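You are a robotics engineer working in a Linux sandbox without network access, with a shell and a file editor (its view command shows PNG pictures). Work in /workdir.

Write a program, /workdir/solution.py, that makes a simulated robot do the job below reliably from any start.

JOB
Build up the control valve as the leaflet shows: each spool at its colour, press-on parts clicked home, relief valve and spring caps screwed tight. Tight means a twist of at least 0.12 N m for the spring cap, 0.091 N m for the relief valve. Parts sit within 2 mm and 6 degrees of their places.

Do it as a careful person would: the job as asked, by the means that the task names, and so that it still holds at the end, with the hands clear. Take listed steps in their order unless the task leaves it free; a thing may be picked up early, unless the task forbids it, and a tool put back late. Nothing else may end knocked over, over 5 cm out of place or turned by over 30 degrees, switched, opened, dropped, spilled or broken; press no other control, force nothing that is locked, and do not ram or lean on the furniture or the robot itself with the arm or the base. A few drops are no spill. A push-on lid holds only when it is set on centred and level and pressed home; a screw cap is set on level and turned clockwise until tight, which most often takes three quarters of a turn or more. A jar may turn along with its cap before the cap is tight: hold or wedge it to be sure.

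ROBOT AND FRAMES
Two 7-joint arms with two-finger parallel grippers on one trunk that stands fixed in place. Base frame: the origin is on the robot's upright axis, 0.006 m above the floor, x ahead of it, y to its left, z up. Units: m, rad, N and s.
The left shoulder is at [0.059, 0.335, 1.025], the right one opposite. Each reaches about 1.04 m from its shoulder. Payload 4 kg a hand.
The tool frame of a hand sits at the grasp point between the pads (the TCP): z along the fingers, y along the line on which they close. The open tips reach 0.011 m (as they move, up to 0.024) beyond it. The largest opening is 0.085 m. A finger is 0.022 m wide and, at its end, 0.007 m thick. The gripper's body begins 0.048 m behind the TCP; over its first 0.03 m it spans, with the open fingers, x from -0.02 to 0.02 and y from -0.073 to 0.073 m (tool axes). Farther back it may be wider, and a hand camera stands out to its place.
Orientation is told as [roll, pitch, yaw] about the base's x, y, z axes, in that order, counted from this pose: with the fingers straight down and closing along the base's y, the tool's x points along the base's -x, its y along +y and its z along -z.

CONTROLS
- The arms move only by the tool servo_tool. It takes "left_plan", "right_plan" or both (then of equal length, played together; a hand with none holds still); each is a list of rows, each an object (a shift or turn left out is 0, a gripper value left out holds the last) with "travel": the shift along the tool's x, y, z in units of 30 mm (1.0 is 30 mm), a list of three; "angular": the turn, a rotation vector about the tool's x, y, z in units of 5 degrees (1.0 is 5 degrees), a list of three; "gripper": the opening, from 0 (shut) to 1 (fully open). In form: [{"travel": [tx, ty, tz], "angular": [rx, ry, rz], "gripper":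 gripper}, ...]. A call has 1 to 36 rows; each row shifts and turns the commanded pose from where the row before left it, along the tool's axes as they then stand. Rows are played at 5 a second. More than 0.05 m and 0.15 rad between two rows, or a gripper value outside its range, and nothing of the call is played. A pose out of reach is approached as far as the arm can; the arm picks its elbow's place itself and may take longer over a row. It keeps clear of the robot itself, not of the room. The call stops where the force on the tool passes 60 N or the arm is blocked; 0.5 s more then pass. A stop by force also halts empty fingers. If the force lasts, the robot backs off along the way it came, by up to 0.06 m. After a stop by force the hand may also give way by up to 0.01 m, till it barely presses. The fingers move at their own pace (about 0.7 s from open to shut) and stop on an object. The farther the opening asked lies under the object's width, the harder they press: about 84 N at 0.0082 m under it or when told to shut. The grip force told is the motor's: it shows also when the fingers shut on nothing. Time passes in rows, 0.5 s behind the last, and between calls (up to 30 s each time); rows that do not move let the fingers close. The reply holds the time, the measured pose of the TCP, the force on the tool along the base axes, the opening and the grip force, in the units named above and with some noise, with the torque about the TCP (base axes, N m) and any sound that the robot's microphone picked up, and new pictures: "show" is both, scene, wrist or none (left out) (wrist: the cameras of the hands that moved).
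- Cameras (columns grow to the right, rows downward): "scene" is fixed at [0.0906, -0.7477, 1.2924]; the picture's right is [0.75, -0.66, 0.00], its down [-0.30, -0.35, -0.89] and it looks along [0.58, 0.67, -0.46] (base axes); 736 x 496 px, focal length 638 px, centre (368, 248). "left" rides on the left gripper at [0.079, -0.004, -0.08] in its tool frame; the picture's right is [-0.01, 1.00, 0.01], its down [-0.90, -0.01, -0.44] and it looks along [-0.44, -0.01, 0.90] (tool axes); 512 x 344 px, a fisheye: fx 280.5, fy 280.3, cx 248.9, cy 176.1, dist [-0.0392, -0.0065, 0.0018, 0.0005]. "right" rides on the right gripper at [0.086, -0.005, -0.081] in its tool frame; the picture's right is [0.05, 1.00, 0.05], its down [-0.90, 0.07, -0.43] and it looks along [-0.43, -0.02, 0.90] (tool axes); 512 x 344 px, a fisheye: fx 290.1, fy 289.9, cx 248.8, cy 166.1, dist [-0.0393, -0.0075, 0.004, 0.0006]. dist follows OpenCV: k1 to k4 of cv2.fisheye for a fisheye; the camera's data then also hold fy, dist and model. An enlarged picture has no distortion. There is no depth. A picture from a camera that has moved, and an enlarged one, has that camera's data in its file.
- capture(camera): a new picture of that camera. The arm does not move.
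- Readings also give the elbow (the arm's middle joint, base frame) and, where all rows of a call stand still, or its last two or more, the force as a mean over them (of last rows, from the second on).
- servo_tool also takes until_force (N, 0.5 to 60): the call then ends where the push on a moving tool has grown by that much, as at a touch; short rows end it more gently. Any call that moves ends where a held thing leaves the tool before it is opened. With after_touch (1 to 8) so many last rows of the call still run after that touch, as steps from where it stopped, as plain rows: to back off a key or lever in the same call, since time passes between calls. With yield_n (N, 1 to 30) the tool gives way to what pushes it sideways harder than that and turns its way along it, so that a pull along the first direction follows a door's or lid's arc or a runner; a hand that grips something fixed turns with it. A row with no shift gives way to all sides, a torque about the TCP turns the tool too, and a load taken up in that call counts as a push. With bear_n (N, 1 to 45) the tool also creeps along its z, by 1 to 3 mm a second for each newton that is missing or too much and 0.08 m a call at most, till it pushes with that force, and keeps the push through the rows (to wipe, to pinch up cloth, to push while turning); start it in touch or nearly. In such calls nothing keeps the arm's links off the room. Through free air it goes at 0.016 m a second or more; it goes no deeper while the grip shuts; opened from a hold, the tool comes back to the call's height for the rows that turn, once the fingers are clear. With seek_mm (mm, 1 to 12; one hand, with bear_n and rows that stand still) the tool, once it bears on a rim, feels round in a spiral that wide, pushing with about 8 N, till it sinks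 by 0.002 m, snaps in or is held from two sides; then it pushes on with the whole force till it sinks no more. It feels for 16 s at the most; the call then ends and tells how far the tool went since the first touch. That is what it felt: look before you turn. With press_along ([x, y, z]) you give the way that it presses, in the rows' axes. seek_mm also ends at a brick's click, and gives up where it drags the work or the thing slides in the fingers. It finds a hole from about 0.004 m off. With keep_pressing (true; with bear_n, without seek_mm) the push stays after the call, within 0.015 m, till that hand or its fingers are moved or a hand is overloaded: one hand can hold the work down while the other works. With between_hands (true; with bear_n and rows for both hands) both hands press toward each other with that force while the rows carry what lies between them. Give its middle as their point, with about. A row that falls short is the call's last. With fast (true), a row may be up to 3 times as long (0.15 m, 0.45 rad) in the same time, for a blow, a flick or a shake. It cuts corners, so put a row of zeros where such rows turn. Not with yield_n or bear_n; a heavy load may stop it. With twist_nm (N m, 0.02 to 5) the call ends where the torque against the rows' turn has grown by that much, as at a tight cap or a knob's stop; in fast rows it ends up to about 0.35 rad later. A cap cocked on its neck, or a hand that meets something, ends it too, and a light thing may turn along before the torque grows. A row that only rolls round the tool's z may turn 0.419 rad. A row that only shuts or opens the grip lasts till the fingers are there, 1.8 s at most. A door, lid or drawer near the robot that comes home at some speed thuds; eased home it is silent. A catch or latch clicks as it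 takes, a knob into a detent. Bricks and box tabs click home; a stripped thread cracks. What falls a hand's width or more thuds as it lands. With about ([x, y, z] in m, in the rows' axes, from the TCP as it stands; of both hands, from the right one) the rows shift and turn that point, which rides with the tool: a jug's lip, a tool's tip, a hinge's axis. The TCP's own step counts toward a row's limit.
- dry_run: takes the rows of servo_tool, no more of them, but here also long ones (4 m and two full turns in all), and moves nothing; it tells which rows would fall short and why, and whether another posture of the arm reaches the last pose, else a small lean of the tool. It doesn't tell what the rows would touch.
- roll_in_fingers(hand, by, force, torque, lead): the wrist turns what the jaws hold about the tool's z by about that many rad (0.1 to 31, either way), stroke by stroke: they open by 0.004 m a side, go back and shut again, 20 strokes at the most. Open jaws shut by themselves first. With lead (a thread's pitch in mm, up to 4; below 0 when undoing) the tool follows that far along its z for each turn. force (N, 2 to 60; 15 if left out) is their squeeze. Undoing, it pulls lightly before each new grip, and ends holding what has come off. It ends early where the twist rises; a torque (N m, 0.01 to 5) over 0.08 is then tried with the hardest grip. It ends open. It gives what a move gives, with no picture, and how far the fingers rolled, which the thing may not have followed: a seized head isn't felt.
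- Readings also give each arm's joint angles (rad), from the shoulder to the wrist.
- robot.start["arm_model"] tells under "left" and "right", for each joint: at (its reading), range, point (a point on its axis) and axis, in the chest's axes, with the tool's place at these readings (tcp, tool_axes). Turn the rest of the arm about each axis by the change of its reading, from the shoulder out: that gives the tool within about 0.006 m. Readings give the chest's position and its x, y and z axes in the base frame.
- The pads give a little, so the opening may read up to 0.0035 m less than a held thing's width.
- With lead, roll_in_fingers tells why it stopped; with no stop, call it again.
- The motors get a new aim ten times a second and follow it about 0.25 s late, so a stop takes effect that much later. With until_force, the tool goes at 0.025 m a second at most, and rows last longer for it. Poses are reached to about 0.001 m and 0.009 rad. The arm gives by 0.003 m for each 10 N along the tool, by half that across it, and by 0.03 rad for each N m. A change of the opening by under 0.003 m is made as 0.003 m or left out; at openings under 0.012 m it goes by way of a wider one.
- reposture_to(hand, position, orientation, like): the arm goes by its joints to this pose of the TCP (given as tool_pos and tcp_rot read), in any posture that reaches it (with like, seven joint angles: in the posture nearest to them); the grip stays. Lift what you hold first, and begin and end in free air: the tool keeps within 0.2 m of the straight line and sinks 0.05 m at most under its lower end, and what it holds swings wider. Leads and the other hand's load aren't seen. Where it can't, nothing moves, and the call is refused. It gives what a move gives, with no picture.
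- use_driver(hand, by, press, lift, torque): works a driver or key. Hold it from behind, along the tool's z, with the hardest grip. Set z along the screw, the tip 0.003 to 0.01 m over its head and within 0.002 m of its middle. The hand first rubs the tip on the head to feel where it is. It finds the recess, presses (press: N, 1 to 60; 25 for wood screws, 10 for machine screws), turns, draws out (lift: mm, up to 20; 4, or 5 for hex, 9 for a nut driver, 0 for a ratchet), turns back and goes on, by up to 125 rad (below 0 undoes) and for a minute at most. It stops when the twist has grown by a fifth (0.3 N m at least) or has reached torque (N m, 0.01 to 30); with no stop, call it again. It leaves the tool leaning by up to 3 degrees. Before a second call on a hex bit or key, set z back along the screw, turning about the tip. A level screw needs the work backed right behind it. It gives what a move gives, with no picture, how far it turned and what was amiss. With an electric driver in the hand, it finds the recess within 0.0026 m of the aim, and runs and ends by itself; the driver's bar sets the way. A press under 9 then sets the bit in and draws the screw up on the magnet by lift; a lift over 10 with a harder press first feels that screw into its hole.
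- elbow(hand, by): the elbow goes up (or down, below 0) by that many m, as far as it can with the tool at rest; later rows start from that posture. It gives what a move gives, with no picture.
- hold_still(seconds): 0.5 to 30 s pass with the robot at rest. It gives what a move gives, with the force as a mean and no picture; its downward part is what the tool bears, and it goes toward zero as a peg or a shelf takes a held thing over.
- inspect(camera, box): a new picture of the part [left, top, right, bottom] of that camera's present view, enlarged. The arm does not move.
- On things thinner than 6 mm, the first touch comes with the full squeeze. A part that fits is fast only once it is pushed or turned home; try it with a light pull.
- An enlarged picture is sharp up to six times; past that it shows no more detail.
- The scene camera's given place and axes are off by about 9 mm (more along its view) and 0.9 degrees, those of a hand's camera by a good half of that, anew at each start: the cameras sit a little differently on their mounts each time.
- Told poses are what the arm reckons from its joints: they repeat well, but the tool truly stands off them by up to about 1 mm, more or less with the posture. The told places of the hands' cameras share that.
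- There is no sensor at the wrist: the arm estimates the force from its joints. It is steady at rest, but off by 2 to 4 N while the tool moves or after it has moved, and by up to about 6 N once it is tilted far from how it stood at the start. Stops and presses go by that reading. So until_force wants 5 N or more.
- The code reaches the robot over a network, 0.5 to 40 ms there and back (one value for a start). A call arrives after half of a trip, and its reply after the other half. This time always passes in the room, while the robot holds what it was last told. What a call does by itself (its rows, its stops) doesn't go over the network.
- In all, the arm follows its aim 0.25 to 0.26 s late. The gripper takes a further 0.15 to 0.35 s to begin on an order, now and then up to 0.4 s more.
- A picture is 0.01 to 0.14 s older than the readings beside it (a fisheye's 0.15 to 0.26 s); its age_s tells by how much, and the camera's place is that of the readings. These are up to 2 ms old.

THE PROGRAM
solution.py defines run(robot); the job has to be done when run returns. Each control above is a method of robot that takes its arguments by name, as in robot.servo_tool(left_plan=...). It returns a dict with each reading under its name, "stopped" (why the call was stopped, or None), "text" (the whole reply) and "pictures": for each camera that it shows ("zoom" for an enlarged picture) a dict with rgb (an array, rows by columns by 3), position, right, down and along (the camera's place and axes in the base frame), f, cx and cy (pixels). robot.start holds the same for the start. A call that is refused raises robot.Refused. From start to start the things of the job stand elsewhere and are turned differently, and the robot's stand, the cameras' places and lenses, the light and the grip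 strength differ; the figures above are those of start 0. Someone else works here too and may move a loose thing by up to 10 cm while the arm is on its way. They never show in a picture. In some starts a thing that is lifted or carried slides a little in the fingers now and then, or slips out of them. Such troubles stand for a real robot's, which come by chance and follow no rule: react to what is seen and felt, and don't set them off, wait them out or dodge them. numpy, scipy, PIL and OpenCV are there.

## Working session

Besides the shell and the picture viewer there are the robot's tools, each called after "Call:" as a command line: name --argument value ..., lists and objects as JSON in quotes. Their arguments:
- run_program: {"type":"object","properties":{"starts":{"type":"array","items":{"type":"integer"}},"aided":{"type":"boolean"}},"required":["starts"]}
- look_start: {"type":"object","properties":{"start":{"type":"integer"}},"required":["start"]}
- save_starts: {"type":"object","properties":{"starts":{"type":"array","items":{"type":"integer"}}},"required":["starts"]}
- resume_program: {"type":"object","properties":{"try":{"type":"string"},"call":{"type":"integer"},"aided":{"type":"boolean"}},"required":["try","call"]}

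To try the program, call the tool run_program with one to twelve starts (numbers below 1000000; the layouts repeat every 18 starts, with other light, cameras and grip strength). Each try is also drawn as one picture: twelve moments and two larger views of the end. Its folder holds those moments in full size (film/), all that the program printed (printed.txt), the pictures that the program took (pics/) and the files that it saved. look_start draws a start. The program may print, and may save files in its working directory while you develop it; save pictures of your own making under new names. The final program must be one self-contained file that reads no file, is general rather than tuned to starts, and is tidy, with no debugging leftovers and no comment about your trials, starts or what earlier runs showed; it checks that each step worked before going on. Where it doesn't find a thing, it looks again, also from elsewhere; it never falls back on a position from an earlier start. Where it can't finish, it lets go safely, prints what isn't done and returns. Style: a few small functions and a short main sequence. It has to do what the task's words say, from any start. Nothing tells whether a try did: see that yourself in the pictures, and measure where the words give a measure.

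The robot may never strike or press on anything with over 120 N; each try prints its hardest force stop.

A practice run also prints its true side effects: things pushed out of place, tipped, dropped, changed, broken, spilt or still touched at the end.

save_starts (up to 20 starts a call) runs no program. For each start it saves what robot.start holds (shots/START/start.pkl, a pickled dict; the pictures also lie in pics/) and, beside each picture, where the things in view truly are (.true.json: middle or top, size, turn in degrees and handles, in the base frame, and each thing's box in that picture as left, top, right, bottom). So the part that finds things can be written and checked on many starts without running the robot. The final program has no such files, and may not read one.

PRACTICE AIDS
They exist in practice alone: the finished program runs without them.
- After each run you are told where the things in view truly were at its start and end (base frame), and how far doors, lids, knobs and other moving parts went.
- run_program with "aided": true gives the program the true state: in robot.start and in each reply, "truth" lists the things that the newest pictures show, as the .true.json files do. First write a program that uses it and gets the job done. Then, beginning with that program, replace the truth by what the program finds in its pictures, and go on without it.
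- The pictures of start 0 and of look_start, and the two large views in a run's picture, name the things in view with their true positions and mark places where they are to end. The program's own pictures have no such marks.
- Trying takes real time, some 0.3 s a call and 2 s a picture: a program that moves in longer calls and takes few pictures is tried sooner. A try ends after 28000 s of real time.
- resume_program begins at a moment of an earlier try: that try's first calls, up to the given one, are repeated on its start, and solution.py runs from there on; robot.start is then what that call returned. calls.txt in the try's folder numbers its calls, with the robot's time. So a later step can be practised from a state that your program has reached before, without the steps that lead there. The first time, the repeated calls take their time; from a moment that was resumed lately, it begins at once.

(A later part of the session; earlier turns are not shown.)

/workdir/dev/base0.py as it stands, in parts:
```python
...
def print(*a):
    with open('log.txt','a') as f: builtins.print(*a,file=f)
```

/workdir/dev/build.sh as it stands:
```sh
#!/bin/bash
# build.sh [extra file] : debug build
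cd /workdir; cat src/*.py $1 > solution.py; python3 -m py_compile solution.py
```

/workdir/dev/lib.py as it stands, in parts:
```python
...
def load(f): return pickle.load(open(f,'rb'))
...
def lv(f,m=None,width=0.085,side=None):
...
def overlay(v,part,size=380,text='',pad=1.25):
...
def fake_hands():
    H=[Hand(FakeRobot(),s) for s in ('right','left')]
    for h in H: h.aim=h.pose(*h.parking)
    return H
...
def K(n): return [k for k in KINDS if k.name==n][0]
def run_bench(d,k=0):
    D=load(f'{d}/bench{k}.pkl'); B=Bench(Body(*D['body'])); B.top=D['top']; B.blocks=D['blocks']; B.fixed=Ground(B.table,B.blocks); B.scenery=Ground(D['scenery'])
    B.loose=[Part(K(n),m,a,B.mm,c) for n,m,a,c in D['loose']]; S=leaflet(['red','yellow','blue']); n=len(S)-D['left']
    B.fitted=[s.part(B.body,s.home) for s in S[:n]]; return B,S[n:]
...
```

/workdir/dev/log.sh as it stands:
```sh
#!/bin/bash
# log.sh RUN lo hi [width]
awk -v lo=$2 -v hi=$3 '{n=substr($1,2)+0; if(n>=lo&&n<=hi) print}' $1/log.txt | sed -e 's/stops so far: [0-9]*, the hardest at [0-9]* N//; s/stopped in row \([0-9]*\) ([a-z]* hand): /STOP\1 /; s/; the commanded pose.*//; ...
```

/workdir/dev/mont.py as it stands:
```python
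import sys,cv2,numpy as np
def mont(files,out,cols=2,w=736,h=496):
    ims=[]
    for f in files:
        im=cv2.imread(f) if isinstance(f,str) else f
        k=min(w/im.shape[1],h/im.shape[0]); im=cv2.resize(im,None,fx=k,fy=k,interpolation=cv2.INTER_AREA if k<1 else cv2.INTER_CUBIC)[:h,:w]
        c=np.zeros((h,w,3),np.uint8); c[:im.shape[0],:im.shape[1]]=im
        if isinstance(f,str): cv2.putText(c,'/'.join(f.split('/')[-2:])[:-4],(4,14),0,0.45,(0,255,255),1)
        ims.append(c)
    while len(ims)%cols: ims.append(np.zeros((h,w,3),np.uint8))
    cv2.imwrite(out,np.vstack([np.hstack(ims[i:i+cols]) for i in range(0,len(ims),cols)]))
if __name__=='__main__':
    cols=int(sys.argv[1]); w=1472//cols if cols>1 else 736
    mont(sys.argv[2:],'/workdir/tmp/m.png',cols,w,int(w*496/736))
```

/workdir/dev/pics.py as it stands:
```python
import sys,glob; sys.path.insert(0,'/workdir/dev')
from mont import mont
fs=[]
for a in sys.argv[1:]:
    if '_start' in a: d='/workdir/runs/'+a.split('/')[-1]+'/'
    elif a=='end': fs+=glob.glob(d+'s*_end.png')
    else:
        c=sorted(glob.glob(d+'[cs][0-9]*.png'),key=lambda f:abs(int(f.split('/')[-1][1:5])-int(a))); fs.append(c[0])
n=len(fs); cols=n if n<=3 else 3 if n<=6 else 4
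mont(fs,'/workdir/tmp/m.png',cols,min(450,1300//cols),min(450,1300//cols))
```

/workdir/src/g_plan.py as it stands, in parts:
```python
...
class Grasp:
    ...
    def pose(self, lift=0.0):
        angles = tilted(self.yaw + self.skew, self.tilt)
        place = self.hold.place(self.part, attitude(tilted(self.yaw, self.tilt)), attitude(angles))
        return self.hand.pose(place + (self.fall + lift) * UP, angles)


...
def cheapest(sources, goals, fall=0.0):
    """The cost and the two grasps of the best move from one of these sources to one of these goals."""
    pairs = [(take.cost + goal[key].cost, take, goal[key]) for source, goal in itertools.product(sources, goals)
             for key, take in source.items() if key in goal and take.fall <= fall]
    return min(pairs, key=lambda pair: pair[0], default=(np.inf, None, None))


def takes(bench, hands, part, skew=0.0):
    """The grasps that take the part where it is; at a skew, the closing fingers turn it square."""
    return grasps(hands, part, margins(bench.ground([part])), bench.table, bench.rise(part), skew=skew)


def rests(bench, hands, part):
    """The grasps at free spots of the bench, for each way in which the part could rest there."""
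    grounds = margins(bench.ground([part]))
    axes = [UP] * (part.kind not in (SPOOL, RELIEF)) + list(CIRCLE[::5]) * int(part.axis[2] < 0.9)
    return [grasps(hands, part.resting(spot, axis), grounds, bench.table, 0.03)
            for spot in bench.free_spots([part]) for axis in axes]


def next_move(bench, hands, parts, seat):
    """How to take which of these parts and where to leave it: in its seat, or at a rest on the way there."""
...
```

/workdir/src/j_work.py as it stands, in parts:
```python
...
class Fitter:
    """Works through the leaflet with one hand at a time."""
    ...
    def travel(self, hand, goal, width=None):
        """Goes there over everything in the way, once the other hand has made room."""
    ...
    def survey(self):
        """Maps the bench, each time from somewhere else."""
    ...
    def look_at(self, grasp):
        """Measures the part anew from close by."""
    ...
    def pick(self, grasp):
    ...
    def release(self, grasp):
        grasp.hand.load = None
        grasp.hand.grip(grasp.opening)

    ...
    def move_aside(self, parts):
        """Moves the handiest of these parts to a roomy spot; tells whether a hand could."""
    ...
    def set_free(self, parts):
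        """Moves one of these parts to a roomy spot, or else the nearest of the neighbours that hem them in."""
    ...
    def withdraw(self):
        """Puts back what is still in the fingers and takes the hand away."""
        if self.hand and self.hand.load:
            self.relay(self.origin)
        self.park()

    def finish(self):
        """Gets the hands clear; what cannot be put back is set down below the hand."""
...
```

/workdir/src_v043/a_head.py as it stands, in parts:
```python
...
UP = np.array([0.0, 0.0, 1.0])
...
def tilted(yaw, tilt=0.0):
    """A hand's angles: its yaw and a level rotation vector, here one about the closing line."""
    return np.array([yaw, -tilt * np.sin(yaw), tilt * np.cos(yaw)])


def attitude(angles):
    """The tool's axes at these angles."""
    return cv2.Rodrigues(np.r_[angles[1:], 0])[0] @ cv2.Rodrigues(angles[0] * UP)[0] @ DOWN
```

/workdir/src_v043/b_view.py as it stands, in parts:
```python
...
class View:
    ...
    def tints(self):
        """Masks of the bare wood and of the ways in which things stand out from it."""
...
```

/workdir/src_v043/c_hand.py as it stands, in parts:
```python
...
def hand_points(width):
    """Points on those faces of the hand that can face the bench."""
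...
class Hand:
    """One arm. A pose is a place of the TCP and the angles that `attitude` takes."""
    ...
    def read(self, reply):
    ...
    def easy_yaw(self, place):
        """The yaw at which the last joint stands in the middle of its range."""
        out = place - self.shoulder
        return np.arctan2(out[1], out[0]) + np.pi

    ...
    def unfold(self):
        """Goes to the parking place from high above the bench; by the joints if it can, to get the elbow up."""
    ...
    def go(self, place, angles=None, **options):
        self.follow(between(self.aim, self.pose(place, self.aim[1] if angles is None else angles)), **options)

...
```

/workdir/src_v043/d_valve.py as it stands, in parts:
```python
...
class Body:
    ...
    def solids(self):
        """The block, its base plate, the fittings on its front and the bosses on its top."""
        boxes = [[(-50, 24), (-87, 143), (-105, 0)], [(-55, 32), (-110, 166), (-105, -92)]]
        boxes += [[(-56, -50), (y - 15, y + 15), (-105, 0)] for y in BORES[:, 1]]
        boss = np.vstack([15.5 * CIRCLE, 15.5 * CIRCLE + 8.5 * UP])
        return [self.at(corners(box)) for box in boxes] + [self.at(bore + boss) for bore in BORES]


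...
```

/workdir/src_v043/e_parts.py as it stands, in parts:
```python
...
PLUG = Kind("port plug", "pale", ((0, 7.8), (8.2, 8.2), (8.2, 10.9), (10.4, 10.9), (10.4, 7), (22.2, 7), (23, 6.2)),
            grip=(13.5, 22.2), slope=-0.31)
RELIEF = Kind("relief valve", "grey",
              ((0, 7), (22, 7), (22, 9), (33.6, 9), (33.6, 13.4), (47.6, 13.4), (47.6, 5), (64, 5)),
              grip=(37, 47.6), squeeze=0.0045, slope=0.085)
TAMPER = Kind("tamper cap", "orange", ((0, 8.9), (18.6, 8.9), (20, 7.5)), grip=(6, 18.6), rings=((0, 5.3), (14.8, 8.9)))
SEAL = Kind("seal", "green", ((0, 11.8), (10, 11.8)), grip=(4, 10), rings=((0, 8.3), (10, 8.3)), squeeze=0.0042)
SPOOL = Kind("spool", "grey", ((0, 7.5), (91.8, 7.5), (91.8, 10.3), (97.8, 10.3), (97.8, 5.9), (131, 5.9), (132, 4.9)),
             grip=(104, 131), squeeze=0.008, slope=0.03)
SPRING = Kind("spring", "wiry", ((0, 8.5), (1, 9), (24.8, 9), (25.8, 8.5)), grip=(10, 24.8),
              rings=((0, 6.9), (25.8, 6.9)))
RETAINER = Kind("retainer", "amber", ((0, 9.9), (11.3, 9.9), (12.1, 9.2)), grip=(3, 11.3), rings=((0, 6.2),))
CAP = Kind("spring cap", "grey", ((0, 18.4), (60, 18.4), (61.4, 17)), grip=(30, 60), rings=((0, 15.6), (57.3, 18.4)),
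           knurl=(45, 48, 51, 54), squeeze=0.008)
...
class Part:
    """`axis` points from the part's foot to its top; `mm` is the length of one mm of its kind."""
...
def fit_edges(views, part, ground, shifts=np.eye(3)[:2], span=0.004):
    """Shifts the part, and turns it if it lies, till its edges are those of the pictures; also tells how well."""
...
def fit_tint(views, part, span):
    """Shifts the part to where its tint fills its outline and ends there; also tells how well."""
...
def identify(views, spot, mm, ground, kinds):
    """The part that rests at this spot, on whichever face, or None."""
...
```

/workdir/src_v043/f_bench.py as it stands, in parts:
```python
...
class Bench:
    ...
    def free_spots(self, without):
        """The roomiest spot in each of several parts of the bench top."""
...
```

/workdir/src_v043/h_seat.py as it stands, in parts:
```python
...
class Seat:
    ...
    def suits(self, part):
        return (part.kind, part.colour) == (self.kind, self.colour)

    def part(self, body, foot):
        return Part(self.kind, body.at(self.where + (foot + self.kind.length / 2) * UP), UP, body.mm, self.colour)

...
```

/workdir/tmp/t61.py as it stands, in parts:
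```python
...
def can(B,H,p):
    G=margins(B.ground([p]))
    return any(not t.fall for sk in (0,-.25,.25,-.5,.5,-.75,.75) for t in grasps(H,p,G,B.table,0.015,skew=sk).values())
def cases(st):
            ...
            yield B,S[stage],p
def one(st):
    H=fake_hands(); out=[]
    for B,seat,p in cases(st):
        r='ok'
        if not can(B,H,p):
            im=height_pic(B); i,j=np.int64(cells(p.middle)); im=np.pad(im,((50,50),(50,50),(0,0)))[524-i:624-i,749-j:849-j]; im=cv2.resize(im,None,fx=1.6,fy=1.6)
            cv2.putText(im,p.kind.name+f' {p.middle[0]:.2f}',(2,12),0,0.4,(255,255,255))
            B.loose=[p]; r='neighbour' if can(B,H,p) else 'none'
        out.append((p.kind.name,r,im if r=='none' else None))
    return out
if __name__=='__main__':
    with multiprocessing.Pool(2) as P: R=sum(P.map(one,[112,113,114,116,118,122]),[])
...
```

```bash
cd /workdir && cat > tmp/t63.py <<'E'
src=open('/workdir/tmp/t61.py').read()
exec(src[:src.index('def one(st)')])
def plan(B,H,parts):
    goals = rests(B,H,parts[0])
    for fall, skew in itertools.product((0, 0.004), (0, -0.25, 0.25, -0.5, 0.5, -0.75, 0.75)):
        _, take, leave = cheapest([takes(B,H, part, skew) for part in parts], goals, fall)
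        if take: return take,leave
    return None,None
def one(st):
    H=fake_hands(); out=[]
    for B,seat,p in cases(st):
        if p.kind in (SPOOL,RELIEF,CAP): continue
        if not can(B,H,p):
            t,l=plan(B,H,[p])
            if t: out.append(f'{st} {p.kind.name} skew {t.skew} fall {t.fall*1000:.1f} tilt {t.tilt:.2f} lean {t.hold.lean:.2f} axis {t.hold.axis.round(2)} mid {t.hold.middle*1000} | leave tilt {l.tilt:.2f} fall {l.fall*1000:.1f} {l.part.axis.round(1)}')
            else:
                nb=[o for o in B.loose if 0<np.linalg.norm(o.middle-p.middle)<0.09]
                out.append(f'{st} {p.kind.name} none; nb {[(o.kind.name,round(np.linalg.norm(o.middle-p.middle),3),bool(plan(B,H,[o])[0])) for o in nb]}')
    return out
if __name__=='__main__':
    with multiprocessing.Pool(2) as P: print('\n'.join(sum(P.map(one,[112,113,114,116,118,122]),[])))
E
time python3 tmp/t63.py
```

```text
112 retainer none; nb [('retainer', np.float64(0.061), True)]
113 tamper cap none; nb [('spring cap', np.float64(0.074), True)]
113 tamper cap skew 0.25 fall 1.5 tilt -0.35 lean -0.35 axis [ 0 -1  0] mid [-7.      0.     21.1305] | leave tilt -0.35 fall 1.5 [1. 0. 0.]
113 tamper cap none; nb [('spring cap', np.float64(0.045), True)]
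113 tamper cap none; nb [('spool', np.float64(0.08), False)]
113 seal none; nb [('spring cap', np.float64(0.075), True)]
113 seal skew 0.25 fall 0.9 tilt -0.44 lean -0.44 axis [ 0 -1  0] mid [-7.      0.     20.3653] | leave tilt -0.44 fall 0.9 [-1.  0.  0.]
114 tamper cap skew 0.5 fall 0.4 tilt -0.26 lean -0.26 axis [ 0 -1  0] mid [-7.      0.     21.3043] | leave tilt -0.26 fall 0.4 [1. 0. 0.]
114 tamper cap none; nb []
114 seal none; nb []
114 spring none; nb []
114 spring skew 0 fall 3.1 tilt -0.44 lean -0.44 axis [ 0 -1  0] mid [-7.      0.     20.9941] | leave tilt -0.44 fall 3.1 [-1.  0.  0.]
114 retainer skew 0 fall 3.8 tilt 0.52 lean 0.52 axis [0 1 0] mid [ 7.      0.     21.1484] | leave tilt 0.52 fall 3.8 [1. 0. 0.]
114 retainer skew -0.5 fall 1.0 tilt 0.52 lean -1.05 axis [-0.87  0.   -0.5 ] mid [ 6.8666  0.     24.1468] | leave tilt 0.52 fall 1.0 [-0. -1.  0.]
114 retainer none; nb []
114 retainer none; nb [('spring cap', np.float64(0.038), True)]
114 retainer none; nb []
116 tamper cap none; nb [('retainer', np.float64(0.088), True)]
116 tamper cap skew 0 fall 2.6 tilt -0.44 lean -0.44 axis [ 0 -1  0] mid [-7.      0.     20.9685] | leave tilt -0.44 fall 2.6 [0. 1. 0.]
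116 seal none; nb [('retainer', np.float64(0.079), True), ('spring cap', np.float64(0.051), True)]
116 retainer skew 0 fall 1.9 tilt -0.44 lean -0.44 axis [ 0 -1  0] mid [-7.      0.     20.8494] | leave tilt -0.44 fall 1.9 [-1.  0.  0.]
118 tamper cap skew -0.25 fall 0.3 tilt -0.26 lean -0.26 axis [ 0 -1  0] mid [-7.      0.     21.2454] | leave tilt -0.26 fall 0.3 [1. 0. 0.]
118 tamper cap none; nb []
118 tamper cap skew 0.5 fall 3.1 tilt 0.44 lean 0.44 axis [0 1 0] mid [ 7.      0.     21.2454] | leave tilt 0.44 fall 3.1 [1. 0. 0.]
118 seal none; nb []
118 spring none; nb []
122 seal none; nb [('spool', np.float64(0.078), False)]
122 seal none; nb [('spring cap', np.float64(0.036), True)]
122 spring skew -0.25 fall 3.1 tilt 0.44 lean 0.44 axis [0 1 0] mid [ 7.      0.     20.9862] | leave tilt 0.44 fall 3.1 [1. 0. 0.]
122 retainer skew 0.5 fall 2.5 tilt 0.44 lean 0.44 axis [0 1 0] mid [ 7.      0.     21.1426] | leave tilt 0.44 fall 2.5 [1. 0. 0.]
122 retainer none; nb []
real	3m31.070s
user	6m31.395s
sys	0m1.399s
```

```bash
cd /workdir && cat > tmp/x_fall.py <<'E'


def drop(self, part, rng):
    bench = self.bench
    seat = [s for s in self.seats if s.suits(part)][0]
    take, _ = next_move(bench, self.hands, [part], seat)
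    self.look_at(take); take, _ = next_move(bench, self.hands, [take.part], seat); self.pick(take)
    hand = take.hand; spots = list(bench.free_spots([])); spot = spots[(2 if hand.side == 'right' else 3)]
    angles = tilted(hand.easy_yaw(spot) + rng.choice([-1, 1]) * rng.uniform(0.9, 1.7), 1.1); axes = attitude(angles)
    low = min((np.vstack([hand_points(round(hand.width, 3))] + hand.load.solids()) @ axes.T)[:, 2])
    self.travel(hand, hand.pose(spot - axes @ hand.load.middle * [1, 1, 0] + (0.003 - low) * UP, angles))
    self.release(take); hand.go(hand.aim[0] + 0.08 * UP)
    bench.loose.append(replace(part, kind=CAP, middle=spot + 0.03 * UP))

_takes = takes
def run(robot):
    global takes
    robot = Spy(robot)
    pos = np.array(robot.start['pictures']['scene']['position'])
    rng = np.random.default_rng(int(abs(pos * [1, 7, 31]).sum() * 1e4))
    hands = [Hand(robot, side) for side in ("right", "left")]
    for hand in hands:
        hand.unfold()
    f = Fitter(hands); f.survey()
    for kind in (SPRING, TAMPER, SPRING, SEAL, RETAINER):
        try:
            drop(f, [p for p in f.bench.loose if p.kind is kind][0], rng)
        except Trouble as t:
            log('TROUBLE drop', t); f.withdraw()
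    f.withdraw(); f.survey()
    for part in [p for p in f.bench.loose if abs(p.axis[2]) < 0.5 and p.kind is not CAP]:
        want = rng.choice([0, 0, 0.25, -0.25, 0.5])
        def takes(bench, hands, p, skew=0.0):
            return {k: t for k, t in _takes(bench, hands, p, skew).items() if t.fall > 0.0024 and skew == want and abs(t.hold.axis[1]) > 0.5}
        try:
            log('NOTE result', f.move_aside([part]), f.bench.loose[-1].middle, f.bench.loose[-1].axis)
        except Trouble as t:
            log('TROUBLE fall', t); f.withdraw()
    takes = _takes
    f.withdraw(); f.survey()
    for p in f.bench.loose: log('NOTE loose', p.kind.name, p.middle, p.axis.round(1))
    caps = [p for p in f.bench.loose if p.kind is CAP]
    part = min([p for p in f.bench.loose if p.kind in (SEAL, SPRING, RETAINER, TAMPER, PLUG)], key=lambda p: min(np.linalg.norm(p.middle - c.middle) for c in caps))
    def takes(bench, hands, p, skew=0.0):
        return {} if p is part else _takes(bench, hands, p, skew)
    log('NOTE free', part.kind.name, part.middle)
    f.set_free([part])
    f.finish()
E
dev/build.sh tmp/x_fall.py
```

```text
(no output)
```

Call:
run_program --starts '[112,113,116,118]' --aided true

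```text
start 112: the program ran to its end; ended at 477 s after 196 calls; force stops 2, the hardest at 152 N; side effects: none; picture: runs/044_start112/film.png
truly, at the start (base frame, m): red-collared spool middle [0.669, 0.227, 0.808], turned 7.0 degrees; centring spring middle [0.562, 0.417, 0.746], turned 116.0 degrees; yellow-collared spool middle [0.673, 0.335, 0.808], turned 116.0 degrees; centring spring middle [0.826, 0.373, 0.746], turned 51.0 degrees; blue-collared spool middle [0.671, 0.281, 0.808], turned -20.0 degrees; centring spring middle [0.586, 0.248, 0.746], turned -47.0 degrees; port plug middle [0.58, -0.187, 0.745], turned -144.0 degrees; port plug middle [0.621, -0.31, 0.745], turned 57.0 degrees; relief valve middle [0.668, 0.173, 0.812], turned -154.0 degrees; tamper cap middle [0.393, -0.281, 0.743], turned 164.0 degrees; spool seal middle [0.553, 0.345, 0.738], turned 17.0 degrees; spool seal middle [0.474, 0.092, 0.738], turned -133.0 degrees; spool seal middle [0.41, -0.086, 0.738], turned -43.0 degrees; spring retainer middle [0.467, -0.035, 0.739], turned 68.0 degrees; spring retainer middle [0.396, -0.322, 0.739], turned -61.0 degrees; spring cap middle [0.704, -0.218, 0.752], turned 82.0 degrees
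truly, at the end (base frame, m): red-collared spool middle [0.669, 0.227, 0.808], turned 7.0 degrees; centring spring middle [0.562, 0.417, 0.746], turned 116.0 degrees; yellow-collared spool middle [0.673, 0.335, 0.808], turned 116.0 degrees; centring spring middle [0.826, 0.373, 0.746], turned 51.0 degrees; blue-collared spool middle [0.671, 0.281, 0.808], turned -20.0 degrees; centring spring middle [0.434, 0.03, 0.742], turned -47.0 degrees; port plug middle [0.58, -0.187, 0.745], turned -144.0 degrees; port plug middle [0.627, -0.314, 0.745], turned 51.0 degrees; relief valve middle [0.668, 0.173, 0.812], turned -154.0 degrees; tamper cap middle [0.393, -0.282, 0.743], turned 164.0 degrees; spool seal middle [0.514, -0.278, 0.738], turned -95.0 degrees; spool seal middle [0.474, 0.092, 0.738], turned -133.0 degrees; spool seal middle [0.41, -0.086, 0.738], turned -43.0 degrees; spring retainer middle [0.582, -0.255, 0.743], turned 180.0 degrees; spring retainer middle [0.467, -0.035, 0.739], turned 68.0 degrees; spring retainer middle [0.396, -0.322, 0.739], turned -61.0 degrees

start 113: the program ran to its end; ended at 498 s after 200 calls; force stops 1, the hardest at 70 N; side effects: none; picture: runs/044_start113/film.png
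truly, at the start (base frame, m): blue-collared spool middle [0.65, 0.54, 0.819], turned 30.0 degrees; centring spring middle [0.543, 0.458, 0.762], turned -91.0 degrees; yellow-collared spool middle [0.658, 0.491, 0.819], turned 167.0 degrees; centring spring middle [0.613, -0.156, 0.762], turned -160.0 degrees; red-collared spool middle [0.667, 0.441, 0.819], turned -113.0 degrees; centring spring middle [0.606, -0.237, 0.762], turned 62.0 degrees; port plug middle [0.565, 0.17, 0.761], turned 41.0 degrees; port plug middle [0.558, -0.191, 0.761], turned 9.0 degrees; relief valve middle [0.675, 0.392, 0.823], turned 137.0 degrees; tamper cap middle [0.753, 0.18, 0.759], turned 92.0 degrees; spool seal middle [0.572, -0.085, 0.754], turned -89.0 degrees; spool seal middle [0.69, 0.187, 0.754], turned -87.0 degrees; spool seal middle [0.422, 0.361, 0.754], turned 83.0 degrees; spring retainer middle [0.515, -0.069, 0.755], turned -87.0 degrees; spring retainer middle [0.693, 0.309, 0.755], turned 30.0 degrees; spring retainer middle [0.723, -0.251, 0.755], turned -38.0 degrees
truly, at the end (base frame, m): blue-collared spool middle [0.65, 0.54, 0.819], turned 31.0 degrees; centring spring middle [0.523, 0.328, 0.758], turned 148.0 degrees; yellow-collared spool middle [0.659, 0.491, 0.819], turned 168.0 degrees; centring spring middle [0.589, -0.342, 0.758], turned 38.0 degrees; red-collared spool middle [0.668, 0.441, 0.819], turned -112.0 degrees; centring spring middle [0.606, -0.237, 0.762], turned 62.0 degrees; port plug middle [0.565, 0.17, 0.761], turned 41.0 degrees; port plug middle [0.558, -0.191, 0.761], turned 9.0 degrees; relief valve middle [0.676, 0.392, 0.823], turned 137.0 degrees; tamper cap middle [0.518, -0.134, 0.758], turned 90.0 degrees; spool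 seal middle [0.546, -0.276, 0.754], turned -120.0 degrees; spool seal middle [0.69, 0.187, 0.754], turned -87.0 degrees; spool seal middle [0.422, 0.362, 0.754], turned 78.0 degrees; spring retainer middle [0.515, -0.069, 0.755], turned -87.0 degrees; spring retainer middle [0.693, 0.309, 0.755], turned 31.0 degrees; spring retainer middle [0.723, -0.251, 0.755], turned -38.0 degrees

start 116: the program ran to its end; ended at 543 s after 222 calls; force stops 1, the hardest at 74 N; side effects: none; picture: runs/044_start116/film.png
truly, at the start (base frame, m): red-collared spool middle [0.629, 0.214, 0.807], turned -123.0 degrees; centring spring middle [0.431, -0.318, 0.747], turned -177.0 degrees; yellow-collared spool middle [0.667, 0.311, 0.807], turned -39.0 degrees; centring spring middle [0.545, 0.075, 0.747], turned 122.0 degrees; blue-collared spool middle [0.648, 0.263, 0.807], turned -117.0 degrees; centring spring middle [0.497, -0.449, 0.747], turned 167.0 degrees; port plug middle [0.526, 0.174, 0.746], turned 83.0 degrees; port plug middle [0.491, -0.352, 0.746], turned 173.0 degrees; relief valve middle [0.61, 0.165, 0.811], turned -116.0 degrees; tamper cap middle [0.55, -0.047, 0.744], turned 73.0 degrees; spool seal middle [0.521, 0.221, 0.739], turned 71.0 degrees; spool seal middle [0.442, -0.18, 0.739], turned 23.0 degrees; spool seal middle [0.612, -0.246, 0.739], turned 73.0 degrees; spring retainer middle [0.474, -0.053, 0.74], turned -116.0 degrees; spring retainer middle [0.708, -0.105, 0.74], turned 150.0 degrees; spring retainer middle [0.484, 0.034, 0.74], turned -27.0 degrees
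truly, at the end (base frame, m): red-collared spool middle [0.629, 0.214, 0.807], turned -123.0 degrees; centring spring middle [0.495, -0.123, 0.743], turned -140.0 degrees; yellow-collared spool middle [0.667, 0.311, 0.807], turned -39.0 degrees; centring spring middle [0.545, 0.075, 0.747], turned 122.0 degrees; blue-collared spool middle [0.648, 0.263, 0.807], turned -117.0 degrees; centring spring middle [0.487, 0.107, 0.743], turned -91.0 degrees; port plug middle [0.526, 0.174, 0.746], turned 83.0 degrees; port plug middle [0.491, -0.353, 0.746], turned 173.0 degrees; relief valve middle [0.61, 0.165, 0.811], turned -116.0 degrees; tamper cap middle [0.712, -0.436, 0.743], turned 44.0 degrees; spool seal middle [0.521, 0.221, 0.739], turned 71.0 degrees; spool seal middle [0.442, -0.18, 0.739], turned 23.0 degrees; spool seal middle [0.611, -0.247, 0.739], turned 71.0 degrees; spring retainer middle [0.474, -0.053, 0.74], turned -116.0 degrees; spring retainer middle [0.708, -0.106, 0.74], turned 149.0 degrees; spring retainer middle [0.484, 0.034, 0.74], turned -27.0 degrees

start 118: the program ran to its end; ended at 512 s after 214 calls; force stops 0; side effects: none; picture: runs/044_start118/film.png
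truly, at the start (base frame, m): blue-collared spool middle [0.648, 0.285, 0.814], turned -102.0 degrees; centring spring middle [0.356, 0.316, 0.758], turned -112.0 degrees; yellow-collared spool middle [0.605, 0.372, 0.814], turned -161.0 degrees; centring spring middle [0.491, -0.276, 0.758], turned -57.0 degrees; red-collared spool middle [0.626, 0.328, 0.814], turned 89.0 degrees; centring spring middle [0.498, -0.411, 0.758], turned -92.0 degrees; port plug middle [0.465, 0.107, 0.757], turned -106.0 degrees; port plug middle [0.472, -0.088, 0.757], turned -72.0 degrees; relief valve middle [0.669, 0.241, 0.818], turned -124.0 degrees; tamper cap middle [0.408, 0.185, 0.756], turned 153.0 degrees; spool seal middle [0.349, 0.167, 0.751], turned 40.0 degrees; spool seal middle [0.731, -0.335, 0.751], turned -62.0 degrees; spool seal middle [0.798, -0.318, 0.751], turned 174.0 degrees; spring retainer middle [0.45, 0.226, 0.752], turned -78.0 degrees; spring retainer middle [0.675, -0.017, 0.752], turned 0.0 degrees; spring retainer middle [0.41, 0.066, 0.752], turned 135.0 degrees
truly, at the end (base frame, m): blue-collared spool middle [0.648, 0.285, 0.814], turned -102.0 degrees; centring spring middle [0.707, 0.442, 0.754], turned 136.0 degrees; yellow-collared spool middle [0.605, 0.372, 0.814], turned -157.0 degrees; centring spring middle [0.49, -0.278, 0.758], turned -57.0 degrees; red-collared spool middle [0.627, 0.329, 0.814], turned 88.0 degrees; centring spring middle [0.553, 0.203, 0.754], turned -45.0 degrees; port plug middle [0.465, 0.107, 0.757], turned -106.0 degrees; port plug middle [0.472, -0.088, 0.757], turned -72.0 degrees; relief valve middle [0.67, 0.242, 0.818], turned -124.0 degrees; tamper cap middle [0.425, -0.016, 0.754], turned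 90.0 degrees; spool seal middle [0.349, 0.167, 0.751], turned 40.0 degrees; spool seal middle [0.541, -0.318, 0.751], turned -88.0 degrees; spool seal middle [0.798, -0.318, 0.751], turned 174.0 degrees; spring retainer middle [0.45, 0.226, 0.752], turned -78.0 degrees; spring retainer middle [0.492, -0.211, 0.752], turned 150.0 degrees; spring retainer middle [0.41, 0.066, 0.752], turned 135.0 degrees
```

```bash
cd /workdir && for s in 112 113 116 118; do echo == $s; grep -E "NOTE (move|result|free)|TROUBLE|follow miss|SLIP|BENCH" runs/044_start$s/log.txt | cut -c1-330; done
```

```text
== 112
#54 114s BENCH [2, 1, 1, 3, 3, 3, 3, 3] [('spring cap', array([-0.1, -1. ,  0. ])), ('spring cap', array([-0.1, -1. ,  0. ])), ('spring cap', array([ 1. , -0.1,  0. ]))]
#55 126s [follow miss 3.6] l p=[0.5841 0.2462 0.8394] a=[ 0.522  0.039 -0.072] F=[-1.1  0.3 -1. ] Tz=0.08 w=0.0352 gf=0.1
#77 172s [follow miss 51.7] l p=[0.5872 0.2559 0.7896] a=[ 4.738  0.9   -0.022] F=[2.5 3.5 3.4] Tz=0.34 w=0.0188 gf=25.7 stops so far: 1, the hardest at 76 N stopped in row 9 (left hand): the force on the tool passed its limit at 76 N (the readings are from after the stop); the commanded pose is now the measured one
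#77 172s TROUBLE drop the left arm was stopped on its way
#78 180s [follow miss 4.1] l p=[ 0.3915 -0.281   0.9009] a=[ 1.569 -0.084  0.004] F=[-0.5  0.9 -1.7] Tz=-0.15 w=0.0188 gf=25.9 stops so far: 1, the hardest at 76 N
#95 224s [follow miss 54.4] l p=[0.5851 0.2584 0.8094] a=[ 4.63   1.023 -0.074] F=[ 0.8  0.9 -1.3] Tz=0.44 w=0.02 gf=36.6 stops so far: 2, the hardest at 152 N stopped in row 8 (left hand): the force on the tool passed its limit at 152 N (the readings are from after the stop); the commanded pose is now the measured one
#95 224s TROUBLE drop the left arm was stopped on its way
#147 349s BENCH [2, 1, 1, 3, 3, 3, 3, 3] [('spring', array([0.1, 1. , 0. ])), ('spring cap', array([-0.1, -1. ,  0. ])), ('spring cap', array([ 1. , -0.1,  0. ])), ('spring cap', array([-0.1, -1. ,  0. ]))]
#147 349s NOTE move aside spring 0.25 fall 3.6 tilt -0.52 w 0.0278
#161 388s NOTE result True [0.432  0.032  0.7426] [0.7071 0.7071 0.    ]
#181 434s BENCH [2, 1, 1, 3, 3, 3, 3, 3] [('spring', array([0.7, 0.7, 0. ])), ('spring cap', array([-0.1, -1. ,  0. ])), ('spring cap', array([-0.1, -1. ,  0. ])), ('spring cap', array([ 1. , -0.1,  0. ]))]
#181 434s NOTE free port plug [ 0.6259 -0.3131  0.7452]
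#181 434s NOTE move aside spring cap 0 fall 0.0 tilt 0.00 w 0.0396
== 113
#54 126s BENCH [2, 1, 1, 3, 3, 3, 3, 3] [('spring cap', array([-0.9, -0.3,  0. ])), ('spring cap', array([ 0.2, -1. ,  0. ])), ('spring cap', array([ 0.2, -1. ,  0. ]))]
#104 255s [follow miss 73.9] l p=[0.5954 0.2877 0.8383] a=[ 4.136  0.811 -0.691] F=[-2.7  0.3  0.7] Tz=-0.3 w=0.0192 gf=5.7 stops so far: 1, the hardest at 70 N stopped in row 5 (left hand): the force on the tool passed its limit at 70 N (the readings are from after the stop); the commanded pose is now the measured one
#104 255s TROUBLE drop the left arm was stopped on its way
#105 261s [follow miss 5.5] l p=[0.4206 0.3593 0.8785] a=[2.1   0.024 0.004] F=[-0.8  0.   0.4] Tz=0.14 w=0.0192 gf=5.3 stops so far: 1, the hardest at 70 N
#113 280s [follow miss 3.2] l p=[0.691  0.3131 0.8652] a=[ 2.098 -0.07  -0.043] F=[-0.5  0.5  0.7] Tz=0.04 w=0.036 gf=0.0 stops so far: 1, the hardest at 70 N
#122 299s [follow miss 21.9] l p=[0.6029 0.3227 0.7886] a=[ 1.694 -1.037 -0.215] F=[-9.7 -1.3 29.2] Tz=0.82 w=0.0199 gf=27.1 stops so far: 1, the hardest at 70 N
#122 299s TROUBLE drop the left arm was stopped on its way
#123 303s [follow miss 27.9] l p=[0.6956 0.3134 0.8494] a=[ 2.092 -0.129  0.018] F=[-1.2  0.3  0.7] Tz=-0.03 w=0.0199 gf=26.6 stops so far: 1, the hardest at 70 N
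#149 355s BENCH [2, 1, 1, 3, 3, 3, 3, 3] [('tamper cap', array([-0.6, -0.8,  0. ])), ('spring', array([0.5, 0.9, 0. ])), ('spring', array([-0.6,  0.8,  0. ])), ('spring cap', array([-0.9, -0.3,  0. ])), ('spring cap', array([ 0.2, -1. ,  0. ])), ('spring cap', array([ 0.2, -1. ,  0. ]))]
#149 355s NOTE move aside tamper cap 0 fall 2.9 tilt -0.44 w 0.0201
#150 377s [follow miss 5.0] r p=[0.4631 0.2469 0.8481] a=[ 5.634 -0.218 -0.284] F=[-1.7 -0.5 -1.6] Tz=-0.03 w=0.0364 gf=0.1 stops so far: 1, the hardest at 70 N
#162 393s NOTE result True [ 0.518 -0.134  0.758] [-1.  0.  0.]
#162 393s NOTE result False [ 0.518 -0.134  0.758] [-1.  0.  0.]
#162 393s NOTE move aside spring 0.5 fall 2.8 tilt -0.44 w 0.0259
#165 416s TROUBLE fall it is no longer where it was
#185 461s BENCH [2, 1, 1, 3, 3, 3, 3, 3] [('tamper cap', array([-1., -0.,  0.])), ('spring', array([0.5, 0.9, 0. ])), ('spring', array([-0.6,  0.8,  0. ])), ('spring cap', array([-0.9, -0.3,  0. ])), ('spring cap', array([ 0.2, -1. ,  0. ])), ('spring cap', array([ 0.2, -1. ,  0. ]))]
#185 461s NOTE free retainer [ 0.5141 -0.068   0.7551]
#185 461s NOTE move aside seal 0 fall 0.0 tilt 0.00 w 0.0237
#186 479s [follow miss 4.9] r p=[ 0.5675 -0.084   0.8457] a=[4.981 0.001 0.005] F=[-1.2 -0.7 -0.5] Tz=-0.04 w=0.0403 gf=0.0 stops so far: 1, the hardest at 70 N
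== 116
#54 116s BENCH [2, 1, 1, 3, 3, 3, 3, 3] [('spring cap', array([-0., -1.,  0.])), ('spring cap', array([-1. ,  0.2,  0. ])), ('spring cap', array([0.2, 1. , 0. ]))]
#103 238s [SLIP] r p=[ 0.6115 -0.2479  0.8223] a=[ 1.305  0.082 -0.017] F=[ 0.9 -0.1  1.6] Tz=-0.02 w=0.0209 gf=0.1 stopped in row 3 (right hand): the held thing left the tool; the commanded pose is now the measured one
#104 239s TROUBLE drop it slipped out of the fingers
#116 269s [follow miss 95.6] r p=[ 0.5979 -0.239   0.8365] a=[ 1.694 -0.92  -0.131] F=[-0.6 -0.7  2.8] Tz=-0.04 w=0.0204 gf=28.0 stops so far: 1, the hardest at 74 N stopped in row 6 (right hand): the force on the tool passed its limit at 74 N (the readings are from after the stop); the commanded pose is now the measured one
#116 269s TROUBLE drop the right arm was stopped on its way
#143 329s BENCH [2, 1, 1, 3, 3, 3, 3, 3] [('tamper cap', array([-0.2,  1. ,  0. ])), ('spring', array([-0.2,  1. ,  0. ])), ('spring', array([-0.1,  1. ,  0. ])), ('spring cap', array([-0., -1.,  0.])), ('spring cap', array([-1. ,  0.3,  0. ])), ('spring cap', array([0.2, 1. , 0. ]))]
#143 329s NOTE move aside tamper cap 0 fall 2.6 tilt 0.44 w 0.0209
#156 372s NOTE result True [ 0.712  -0.436   0.7435] [-0.7071  0.7071  0.    ]
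#156 372s NOTE move aside spring 0 fall 2.6 tilt -0.44 w 0.0269
#171 411s NOTE result True [0.486  0.106  0.7436] [-1.  0.  0.]
#171 411s NOTE move aside spring 0.25 fall 2.6 tilt -0.44 w 0.0269
#185 441s NOTE result True [ 0.492  -0.124   0.7436] [-0.7071  0.7071  0.    ]
#205 488s BENCH [2, 1, 1, 3, 3, 3, 3, 3] [('tamper cap', array([-0.7,  0.7,  0. ])), ('spring', array([-0.6,  0.8,  0. ])), ('spring', array([1., 0., 0.])), ('spring cap', array([-1. ,  0.2,  0. ])), ('spring cap', array([0.2, 1. , 0. ])), ('spring cap', array([-0., -1.,  0.]))]
#205 488s NOTE free seal [ 0.6116 -0.2469  0.7394]
#205 488s NOTE move aside spring cap 0 fall 0.0 tilt 0.61 w 0.0384
== 118
#54 114s BENCH [2, 1, 1, 3, 3, 3, 3, 3] [('spring cap', array([-0.6, -0.8,  0. ])), ('spring cap', array([ 0.9, -0.4,  0. ])), ('spring cap', array([0.8, 0.6, 0. ]))]
#55 130s [follow miss 5.5] r p=[0.3539 0.3145 0.8464] a=[ 4.456  0.08  -0.017] F=[-0.7 -0.6 -0.4] Tz=0.2 w=0.0331 gf=0.0
#136 306s BENCH [2, 1, 1, 3, 3, 3, 3, 3] [('tamper cap', array([0.1, 1. , 0. ])), ('spring', array([0.3, 1. , 0. ])), ('spring', array([-0.5,  0.9,  0. ])), ('spring cap', array([ 0.9, -0.4,  0. ])), ('spring cap', array([0.8, 0.6, 0. ])), ('spring cap', array([-0.6, -0.8,  0. ]))]
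#136 306s NOTE move aside tamper cap 0 fall 3.1 tilt -0.44 w 0.0194
#149 345s NOTE result True [ 0.424  -0.016   0.7542] [1. 0. 0.]
#149 345s NOTE move aside spring 0.25 fall 3.0 tilt 0.44 w 0.0250
#165 388s NOTE result True [0.706  0.442  0.7543] [0.7071 0.7071 0.    ]
#165 388s NOTE move aside spring -0.25 fall 3.0 tilt -0.44 w 0.0250
#179 425s NOTE result True [0.554  0.202  0.7543] [-0.7071 -0.7071  0.    ]
#199 471s BENCH [2, 1, 1, 3, 3, 3, 3, 3] [('tamper cap', array([-1.,  0.,  0.])), ('spring', array([0.7, 0.7, 0. ])), ('spring', array([0.7, 0.7, 0. ])), ('spring cap', array([-0.6, -0.8,  0. ])), ('spring cap', array([0.8, 0.6, 0. ])), ('spring cap', array([ 0.9, -0.4,  0. ]))]
#199 471s NOTE free seal [ 0.54   -0.3159  0.7504]
#199 471s NOTE move aside spring cap 0 fall 0.0 tilt 0.00 w 0.0356
```

```bash
cd /workdir && dev/log.sh 044_start113 162 166 260; python3 dev/pics.py 044_start113 163 166; for s in 112 113 116 118; do tail -3 runs/044_start$s/log.txt | cut -c1-200; done
```

```text
#193 471s [lower 0.7577] r p=[ 0.6524 -0.428   0.7667] a=[ 3.928 -0.002 -0.002] F=[1.8 0.3 1. ] Tz=0.06 w=0.0396 gf=66.8 stops so far: 2, the hardest at 152 N stopped in row 5 (right hand): the force 
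#193 471s set down 0.0 True
#195 476s elbow 0.003 right [-0.71, 0.234, 0.035, 1.557, -0.009, 1.353, 2.29]
#197 493s [lower 0.7675] r p=[ 0.5462 -0.2761  0.7764] a=[ 4.45  -0.001 -0.002] F=[-0.5  0.1  1. ] Tz=-0.15 w=0.0199 gf=2.9 stops so far: 1, the hardest at 70 N stopped in row 6 (right hand): the forc
#197 493s set down -0.1 True
#199 497s elbow 0.008 right [-0.761, 0.232, -0.031, 1.562, 0.009, 1.347, 2.272]
#219 536s [lower 0.7553] l p=[0.5498 0.3356 0.765 ] a=[ 1.574 -0.611 -0.002] F=[-0.6 -1.7  0.1] Tz=0.22 w=0.0384 gf=71.2 stops so far: 1, the hardest at 74 N stopped in row 5 (left hand): the force on
#219 536s set down 0.7 True
#221 541s elbow -0.008 left [-0.764, 0.232, -0.031, 1.562, 0.007, 1.346, 2.269]
#211 505s [lower 0.7696] r p=[ 0.561  -0.2488  0.7782] a=[ 3.927 -0.001 -0.001] F=[-0.2 -0.8  0.5] Tz=0.01 w=0.0357 gf=78.0 stopped in row 5 (right hand): the force on the tool changed by as much as w
#211 505s set down -0.4 True
#213 510s elbow -0.000 right [-0.674, 0.232, 0.079, 1.566, -0.017, 1.342, 2.299]awk: fatal: cannot open file `044_start113/log.txt' for reading: No such file or directory
```

View /workdir/tmp/m.png

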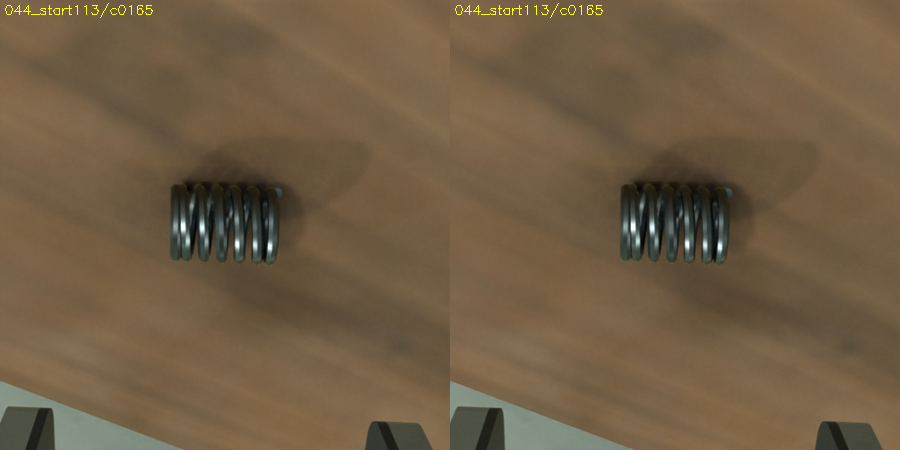

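```bash
cd /workdir && dev/log.sh runs/044_start113 163 166 260; cat src/b_view.py; cat > tmp/t64.py <<'E'
exec(open('/workdir/dev/lib.py').read())
f='/workdir/runs/044_start113/c0165.pkl'; n=load(f)['note']; v=lv(f); print(n)
B,S=run_bench('/workdir/runs/044_start113',1)
p=Part(K(n[1]),n[2],n[3],n[4]); spot=np.r_[p.middle[:2],n[5]]
print(identify([v],spot,B.mm,B.fixed,[p.kind]))
q,e=fit_edges([v],p,B.fixed); print(e,(q.middle-p.middle)*1000)
q2,e2=fit_tint([v],p,0.008); print(e2)
print([t for t in v.truth if 'spring' in t['name']])
mont([overlay(v,p,pad=2),overlay(v,q,pad=2),np.uint8(255*np.dstack([v.tints['wiry']]*3))],'tmp/m.png',3,380,380)
E
python3 tmp/t64.py
```

```text
#163 415s elbow 0.017 right [0.073, 0.951, -0.075, 1.061, 0.246, 1.447, 0.48]
#165 416s identify [0.5885 -0.3417] 1 | spring 0 0.46 | spring 1 0.34
#165 416s TROUBLE fall it is no longer where it was
#166 420s elbow 0.026 right [-0.939, 0.246, -0.264, 1.553, 0.063, 1.347, 2.215]
# ---------------------------------------------------------------- pictures

class View:
    """An enlarged picture of a hand camera; `mount` corrects the camera's told place."""

    def __init__(self, picture, mount, fingers):
        self.rgb = picture["rgb"]
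        self.told_place = np.array(picture["position"])
        self.told_axes = np.array([picture["right"], picture["down"], picture["along"]])
        self.lens = np.array([[picture["f"], 0, picture["cx"] - 0.5],
                              [0, picture["f"], picture["cy"] - 0.5], [0, 0, 1]])
        self.slopes = {}
        self.correct(mount)
        self.free = ~self.cover(fingers)

    def correct(self, mount):
        self.place = self.told_place + mount[:3] @ self.told_axes
        self.matrix = self.lens @ Rotation.from_rotvec(mount[3:]).as_matrix() @ self.told_axes
        return self

    def pixels(self, points):
        seen = (points - self.place) @ self.matrix.T
        return seen[..., :2] / np.maximum(seen[..., 2:], 1e-3)

    def cover(self, solids):
        """The pixels that convex solids, each given by its corners, fill."""
        return filled(self.rgb.shape[:2], [self.pixels(solid) for solid in solids])

    def within(self, mask, points):
        u, v = np.moveaxis(np.int64(np.floor(self.pixels(points) + 1.5)), -1, 0)
        return np.pad(mask, 1)[np.clip(v, 0, mask.shape[0] + 1), np.clip(u, 0, mask.shape[1] + 1)]

    def shows(self, points):
        return self.within(self.free, points)

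    def colours(self, points):
        at = self.pixels(points).astype(np.float32)
        flat = at.reshape(-1, at.shape[-2], 2)
        found = cv2.remap(self.rgb.astype(np.float32), flat, None, cv2.INTER_LINEAR, borderMode=cv2.BORDER_REPLICATE)
        return found.reshape(at.shape[:-1] + (3,))

    def scale(self, point):
        """Pixels to the metre at that point."""
        return self.lens[0, 0] / ((point - self.place) @ self.matrix[2])

    def tints(self):
        """Masks of the bare wood and of the ways in which things stand out from it."""
        red, green, blue = cv2.split(np.log(cv2.GaussianBlur(np.float32(self.rgb), (0, 0), 1) + 8))
        hue, saturation, value = hsv(self.rgb)
        brown = self.free & (hue > 4) & (hue < 66) & (saturation > 0.2) & (saturation < 0.88) & (abs(value - 120) < 95)
        redder, yellower, lighter = (shade - np.median(shade[brown] if brown.any() else shade)
                                     for shade in (red - green, green - blue, green))
        wood = (np.hypot(redder, yellower) < 0.16) & (lighter < 0.5)
        grey = ~wood & (redder + yellower < -0.2) & (redder > -0.45)
        glow = redder + lighter / 4
        rough = cv2.morphologyEx(green, cv2.MORPH_GRADIENT, np.ones((5, 5))) > 0.2
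        return {"wood": wood, "green": redder < -0.42, "orange": ~wood & (glow > 0.26), "grey": grey,
                "amber": ~wood & (glow < 0.34) & ((redder + yellower > -0.2) | (value > 250)),
                "pale": grey & (lighter > 0), "wiry": grey & (lighter < 0.1) & rough, "light": lighter > 0.35}

    def detail(self, points):
        """The contrast of fine lines at each point."""
        sigma = max(0.7, 0.00025 * self.scale(points[0]))
        smooth = cv2.GaussianBlur(np.log(np.float32(self.rgb).mean(-1) + 30), (0, 0), sigma)
        bend = cv2.Laplacian(smooth, -1, scale=sigma ** 2)
        return abs(cv2.remap(bend, np.float32(self.pixels(points))[None], None, cv2.INTER_LINEAR)[0])

    def edges(self, points, runs, blur):
        """How clearly, from 0 to 1, an edge passes each point in the direction given."""
        if not points.size:
            return np.zeros(points.shape[:-1])
        sigma = 2 ** round(np.log2(max(1.0, blur * self.scale(points[0, 0]))))
        if sigma not in self.slopes:
            smooth = cv2.GaussianBlur(np.log(np.float32(self.rgb) + 30), (0, 0), sigma)
            self.slopes[sigma] = [cv2.Sobel(smooth, -1, dx, 1 - dx, scale=sigma / 8) for dx in (1, 0)]
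        at = self.pixels(points)
        run = self.pixels(points + 1e-4 * runs) - at
        run /= np.linalg.norm(run, axis=-1, keepdims=True) + 1e-9
        du, dv = (cv2.remap(slope, np.float32(at), None, cv2.INTER_LINEAR) for slope in self.slopes[sigma])
        across = np.linalg.norm(du * run[..., 1:] - dv * run[..., :1], axis=-1)
        along = np.linalg.norm(du * run[..., :1] + dv * run[..., 1:], axis=-1)
        return across / (across + 2 * along + 0.1)


def filled(shape, outlines):
    """A mask with the convex hull of each outline, given as (column, row) pairs, filled in."""
    mask = np.zeros(shape, np.uint8)
    for outline in outlines:
        cv2.fillConvexPoly(mask, cv2.convexHull(np.int32(np.clip(outline, -1e4, 1e4) * 16)), 1, shift=4)
    return mask > 0


def hsv(rgb):
    """Hue in degrees, saturation 0 to 1 and value 0 to 255."""
    flat = cv2.cvtColor(np.float32(rgb).reshape(-1, 1, 3), cv2.COLOR_RGB2HSV)
    return np.moveaxis(flat.reshape(np.shape(rgb)), -1, 0)


def paints(rgb):
    """Masks of the three colours that tell the spools apart."""
    hue, saturation, value = hsv(rgb)
    vivid = (saturation > 0.4) & (value > 60)
    return {"red": vivid & ((hue > 315) | (hue < 28)), "yellow": vivid & (hue > 28) & (hue < 75),
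            "blue": vivid & (hue > 183) & (hue < 255)}


def blobs(mask, least, most):
    """Middle and mask of each patch whose area lies between the bounds."""
    count, labels, stats, middles = cv2.connectedComponentsWithStats(np.uint8(mask))
    return [(middles[i], labels == i) for i in range(1, count) if least < stats[i, 4] < most]


def level_grid(xs, ys, z):
    return np.stack(np.broadcast_arrays(xs[:, None], ys[None, :], z), -1)


('look', 'spring', array([ 0.5885, -0.3417,  0.7581]), array([-0.6261,  0.7797,  0.    ]), np.float64(0.0010046685818820103), np.float64(0.7490410835375034))
identify [ 0.5885 -0.3417] 1 | spring 0 0.46 | spring 1 0.34
None
0.24668767398101604 [2.  0.5 0. ]
0.7304347492754458
[{'name': 'centring spring', 'centre': [0.523, 0.328, 0.758], 'size': [0.019, 0.019, 0.026], 'yaw': 148.0, 'tilt': 90, 'foot_top_z': [0.746, 0.77]}, {'name': 'centring spring', 'centre': [0.589, -0.342, 0.758], 'size': [0.019, 0.019, 0.026], 'yaw': 38.0, 'tilt': 90, 'foot_top_z': [0.746, 0.77]}, {'name': 'centring spring', 'centre': [0.606, -0.237, 0.762], 'size': [0.019, 0.019, 0.026], 'yaw': 62.0, 'tilt': 0, 'foot_top_z': [0.749, 0.775]}, {'name': 'spring retainer', 'centre': [0.515, -0.069, 0.755], 'size': [0.02, 0.02, 0.012], 'yaw': -87.0, 'tilt': 0, 'foot_top_z': [0.749, 0.761]}, {'name': 'spring retainer', 'centre': [0.693, 0.309, 0.755], 'size': [0.02, 0.02, 0.012], 'yaw': 31.0, 'tilt': 0, 'foot_top_z': [0.749, 0.761]}, {'name': 'spring retainer', 'centre': [0.723, -0.251, 0.755], 'size': [0.02, 0.02, 0.012], 'yaw': -38.0, 'tilt': 0, 'foot_top_z': [0.749, 0.761]}]
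```

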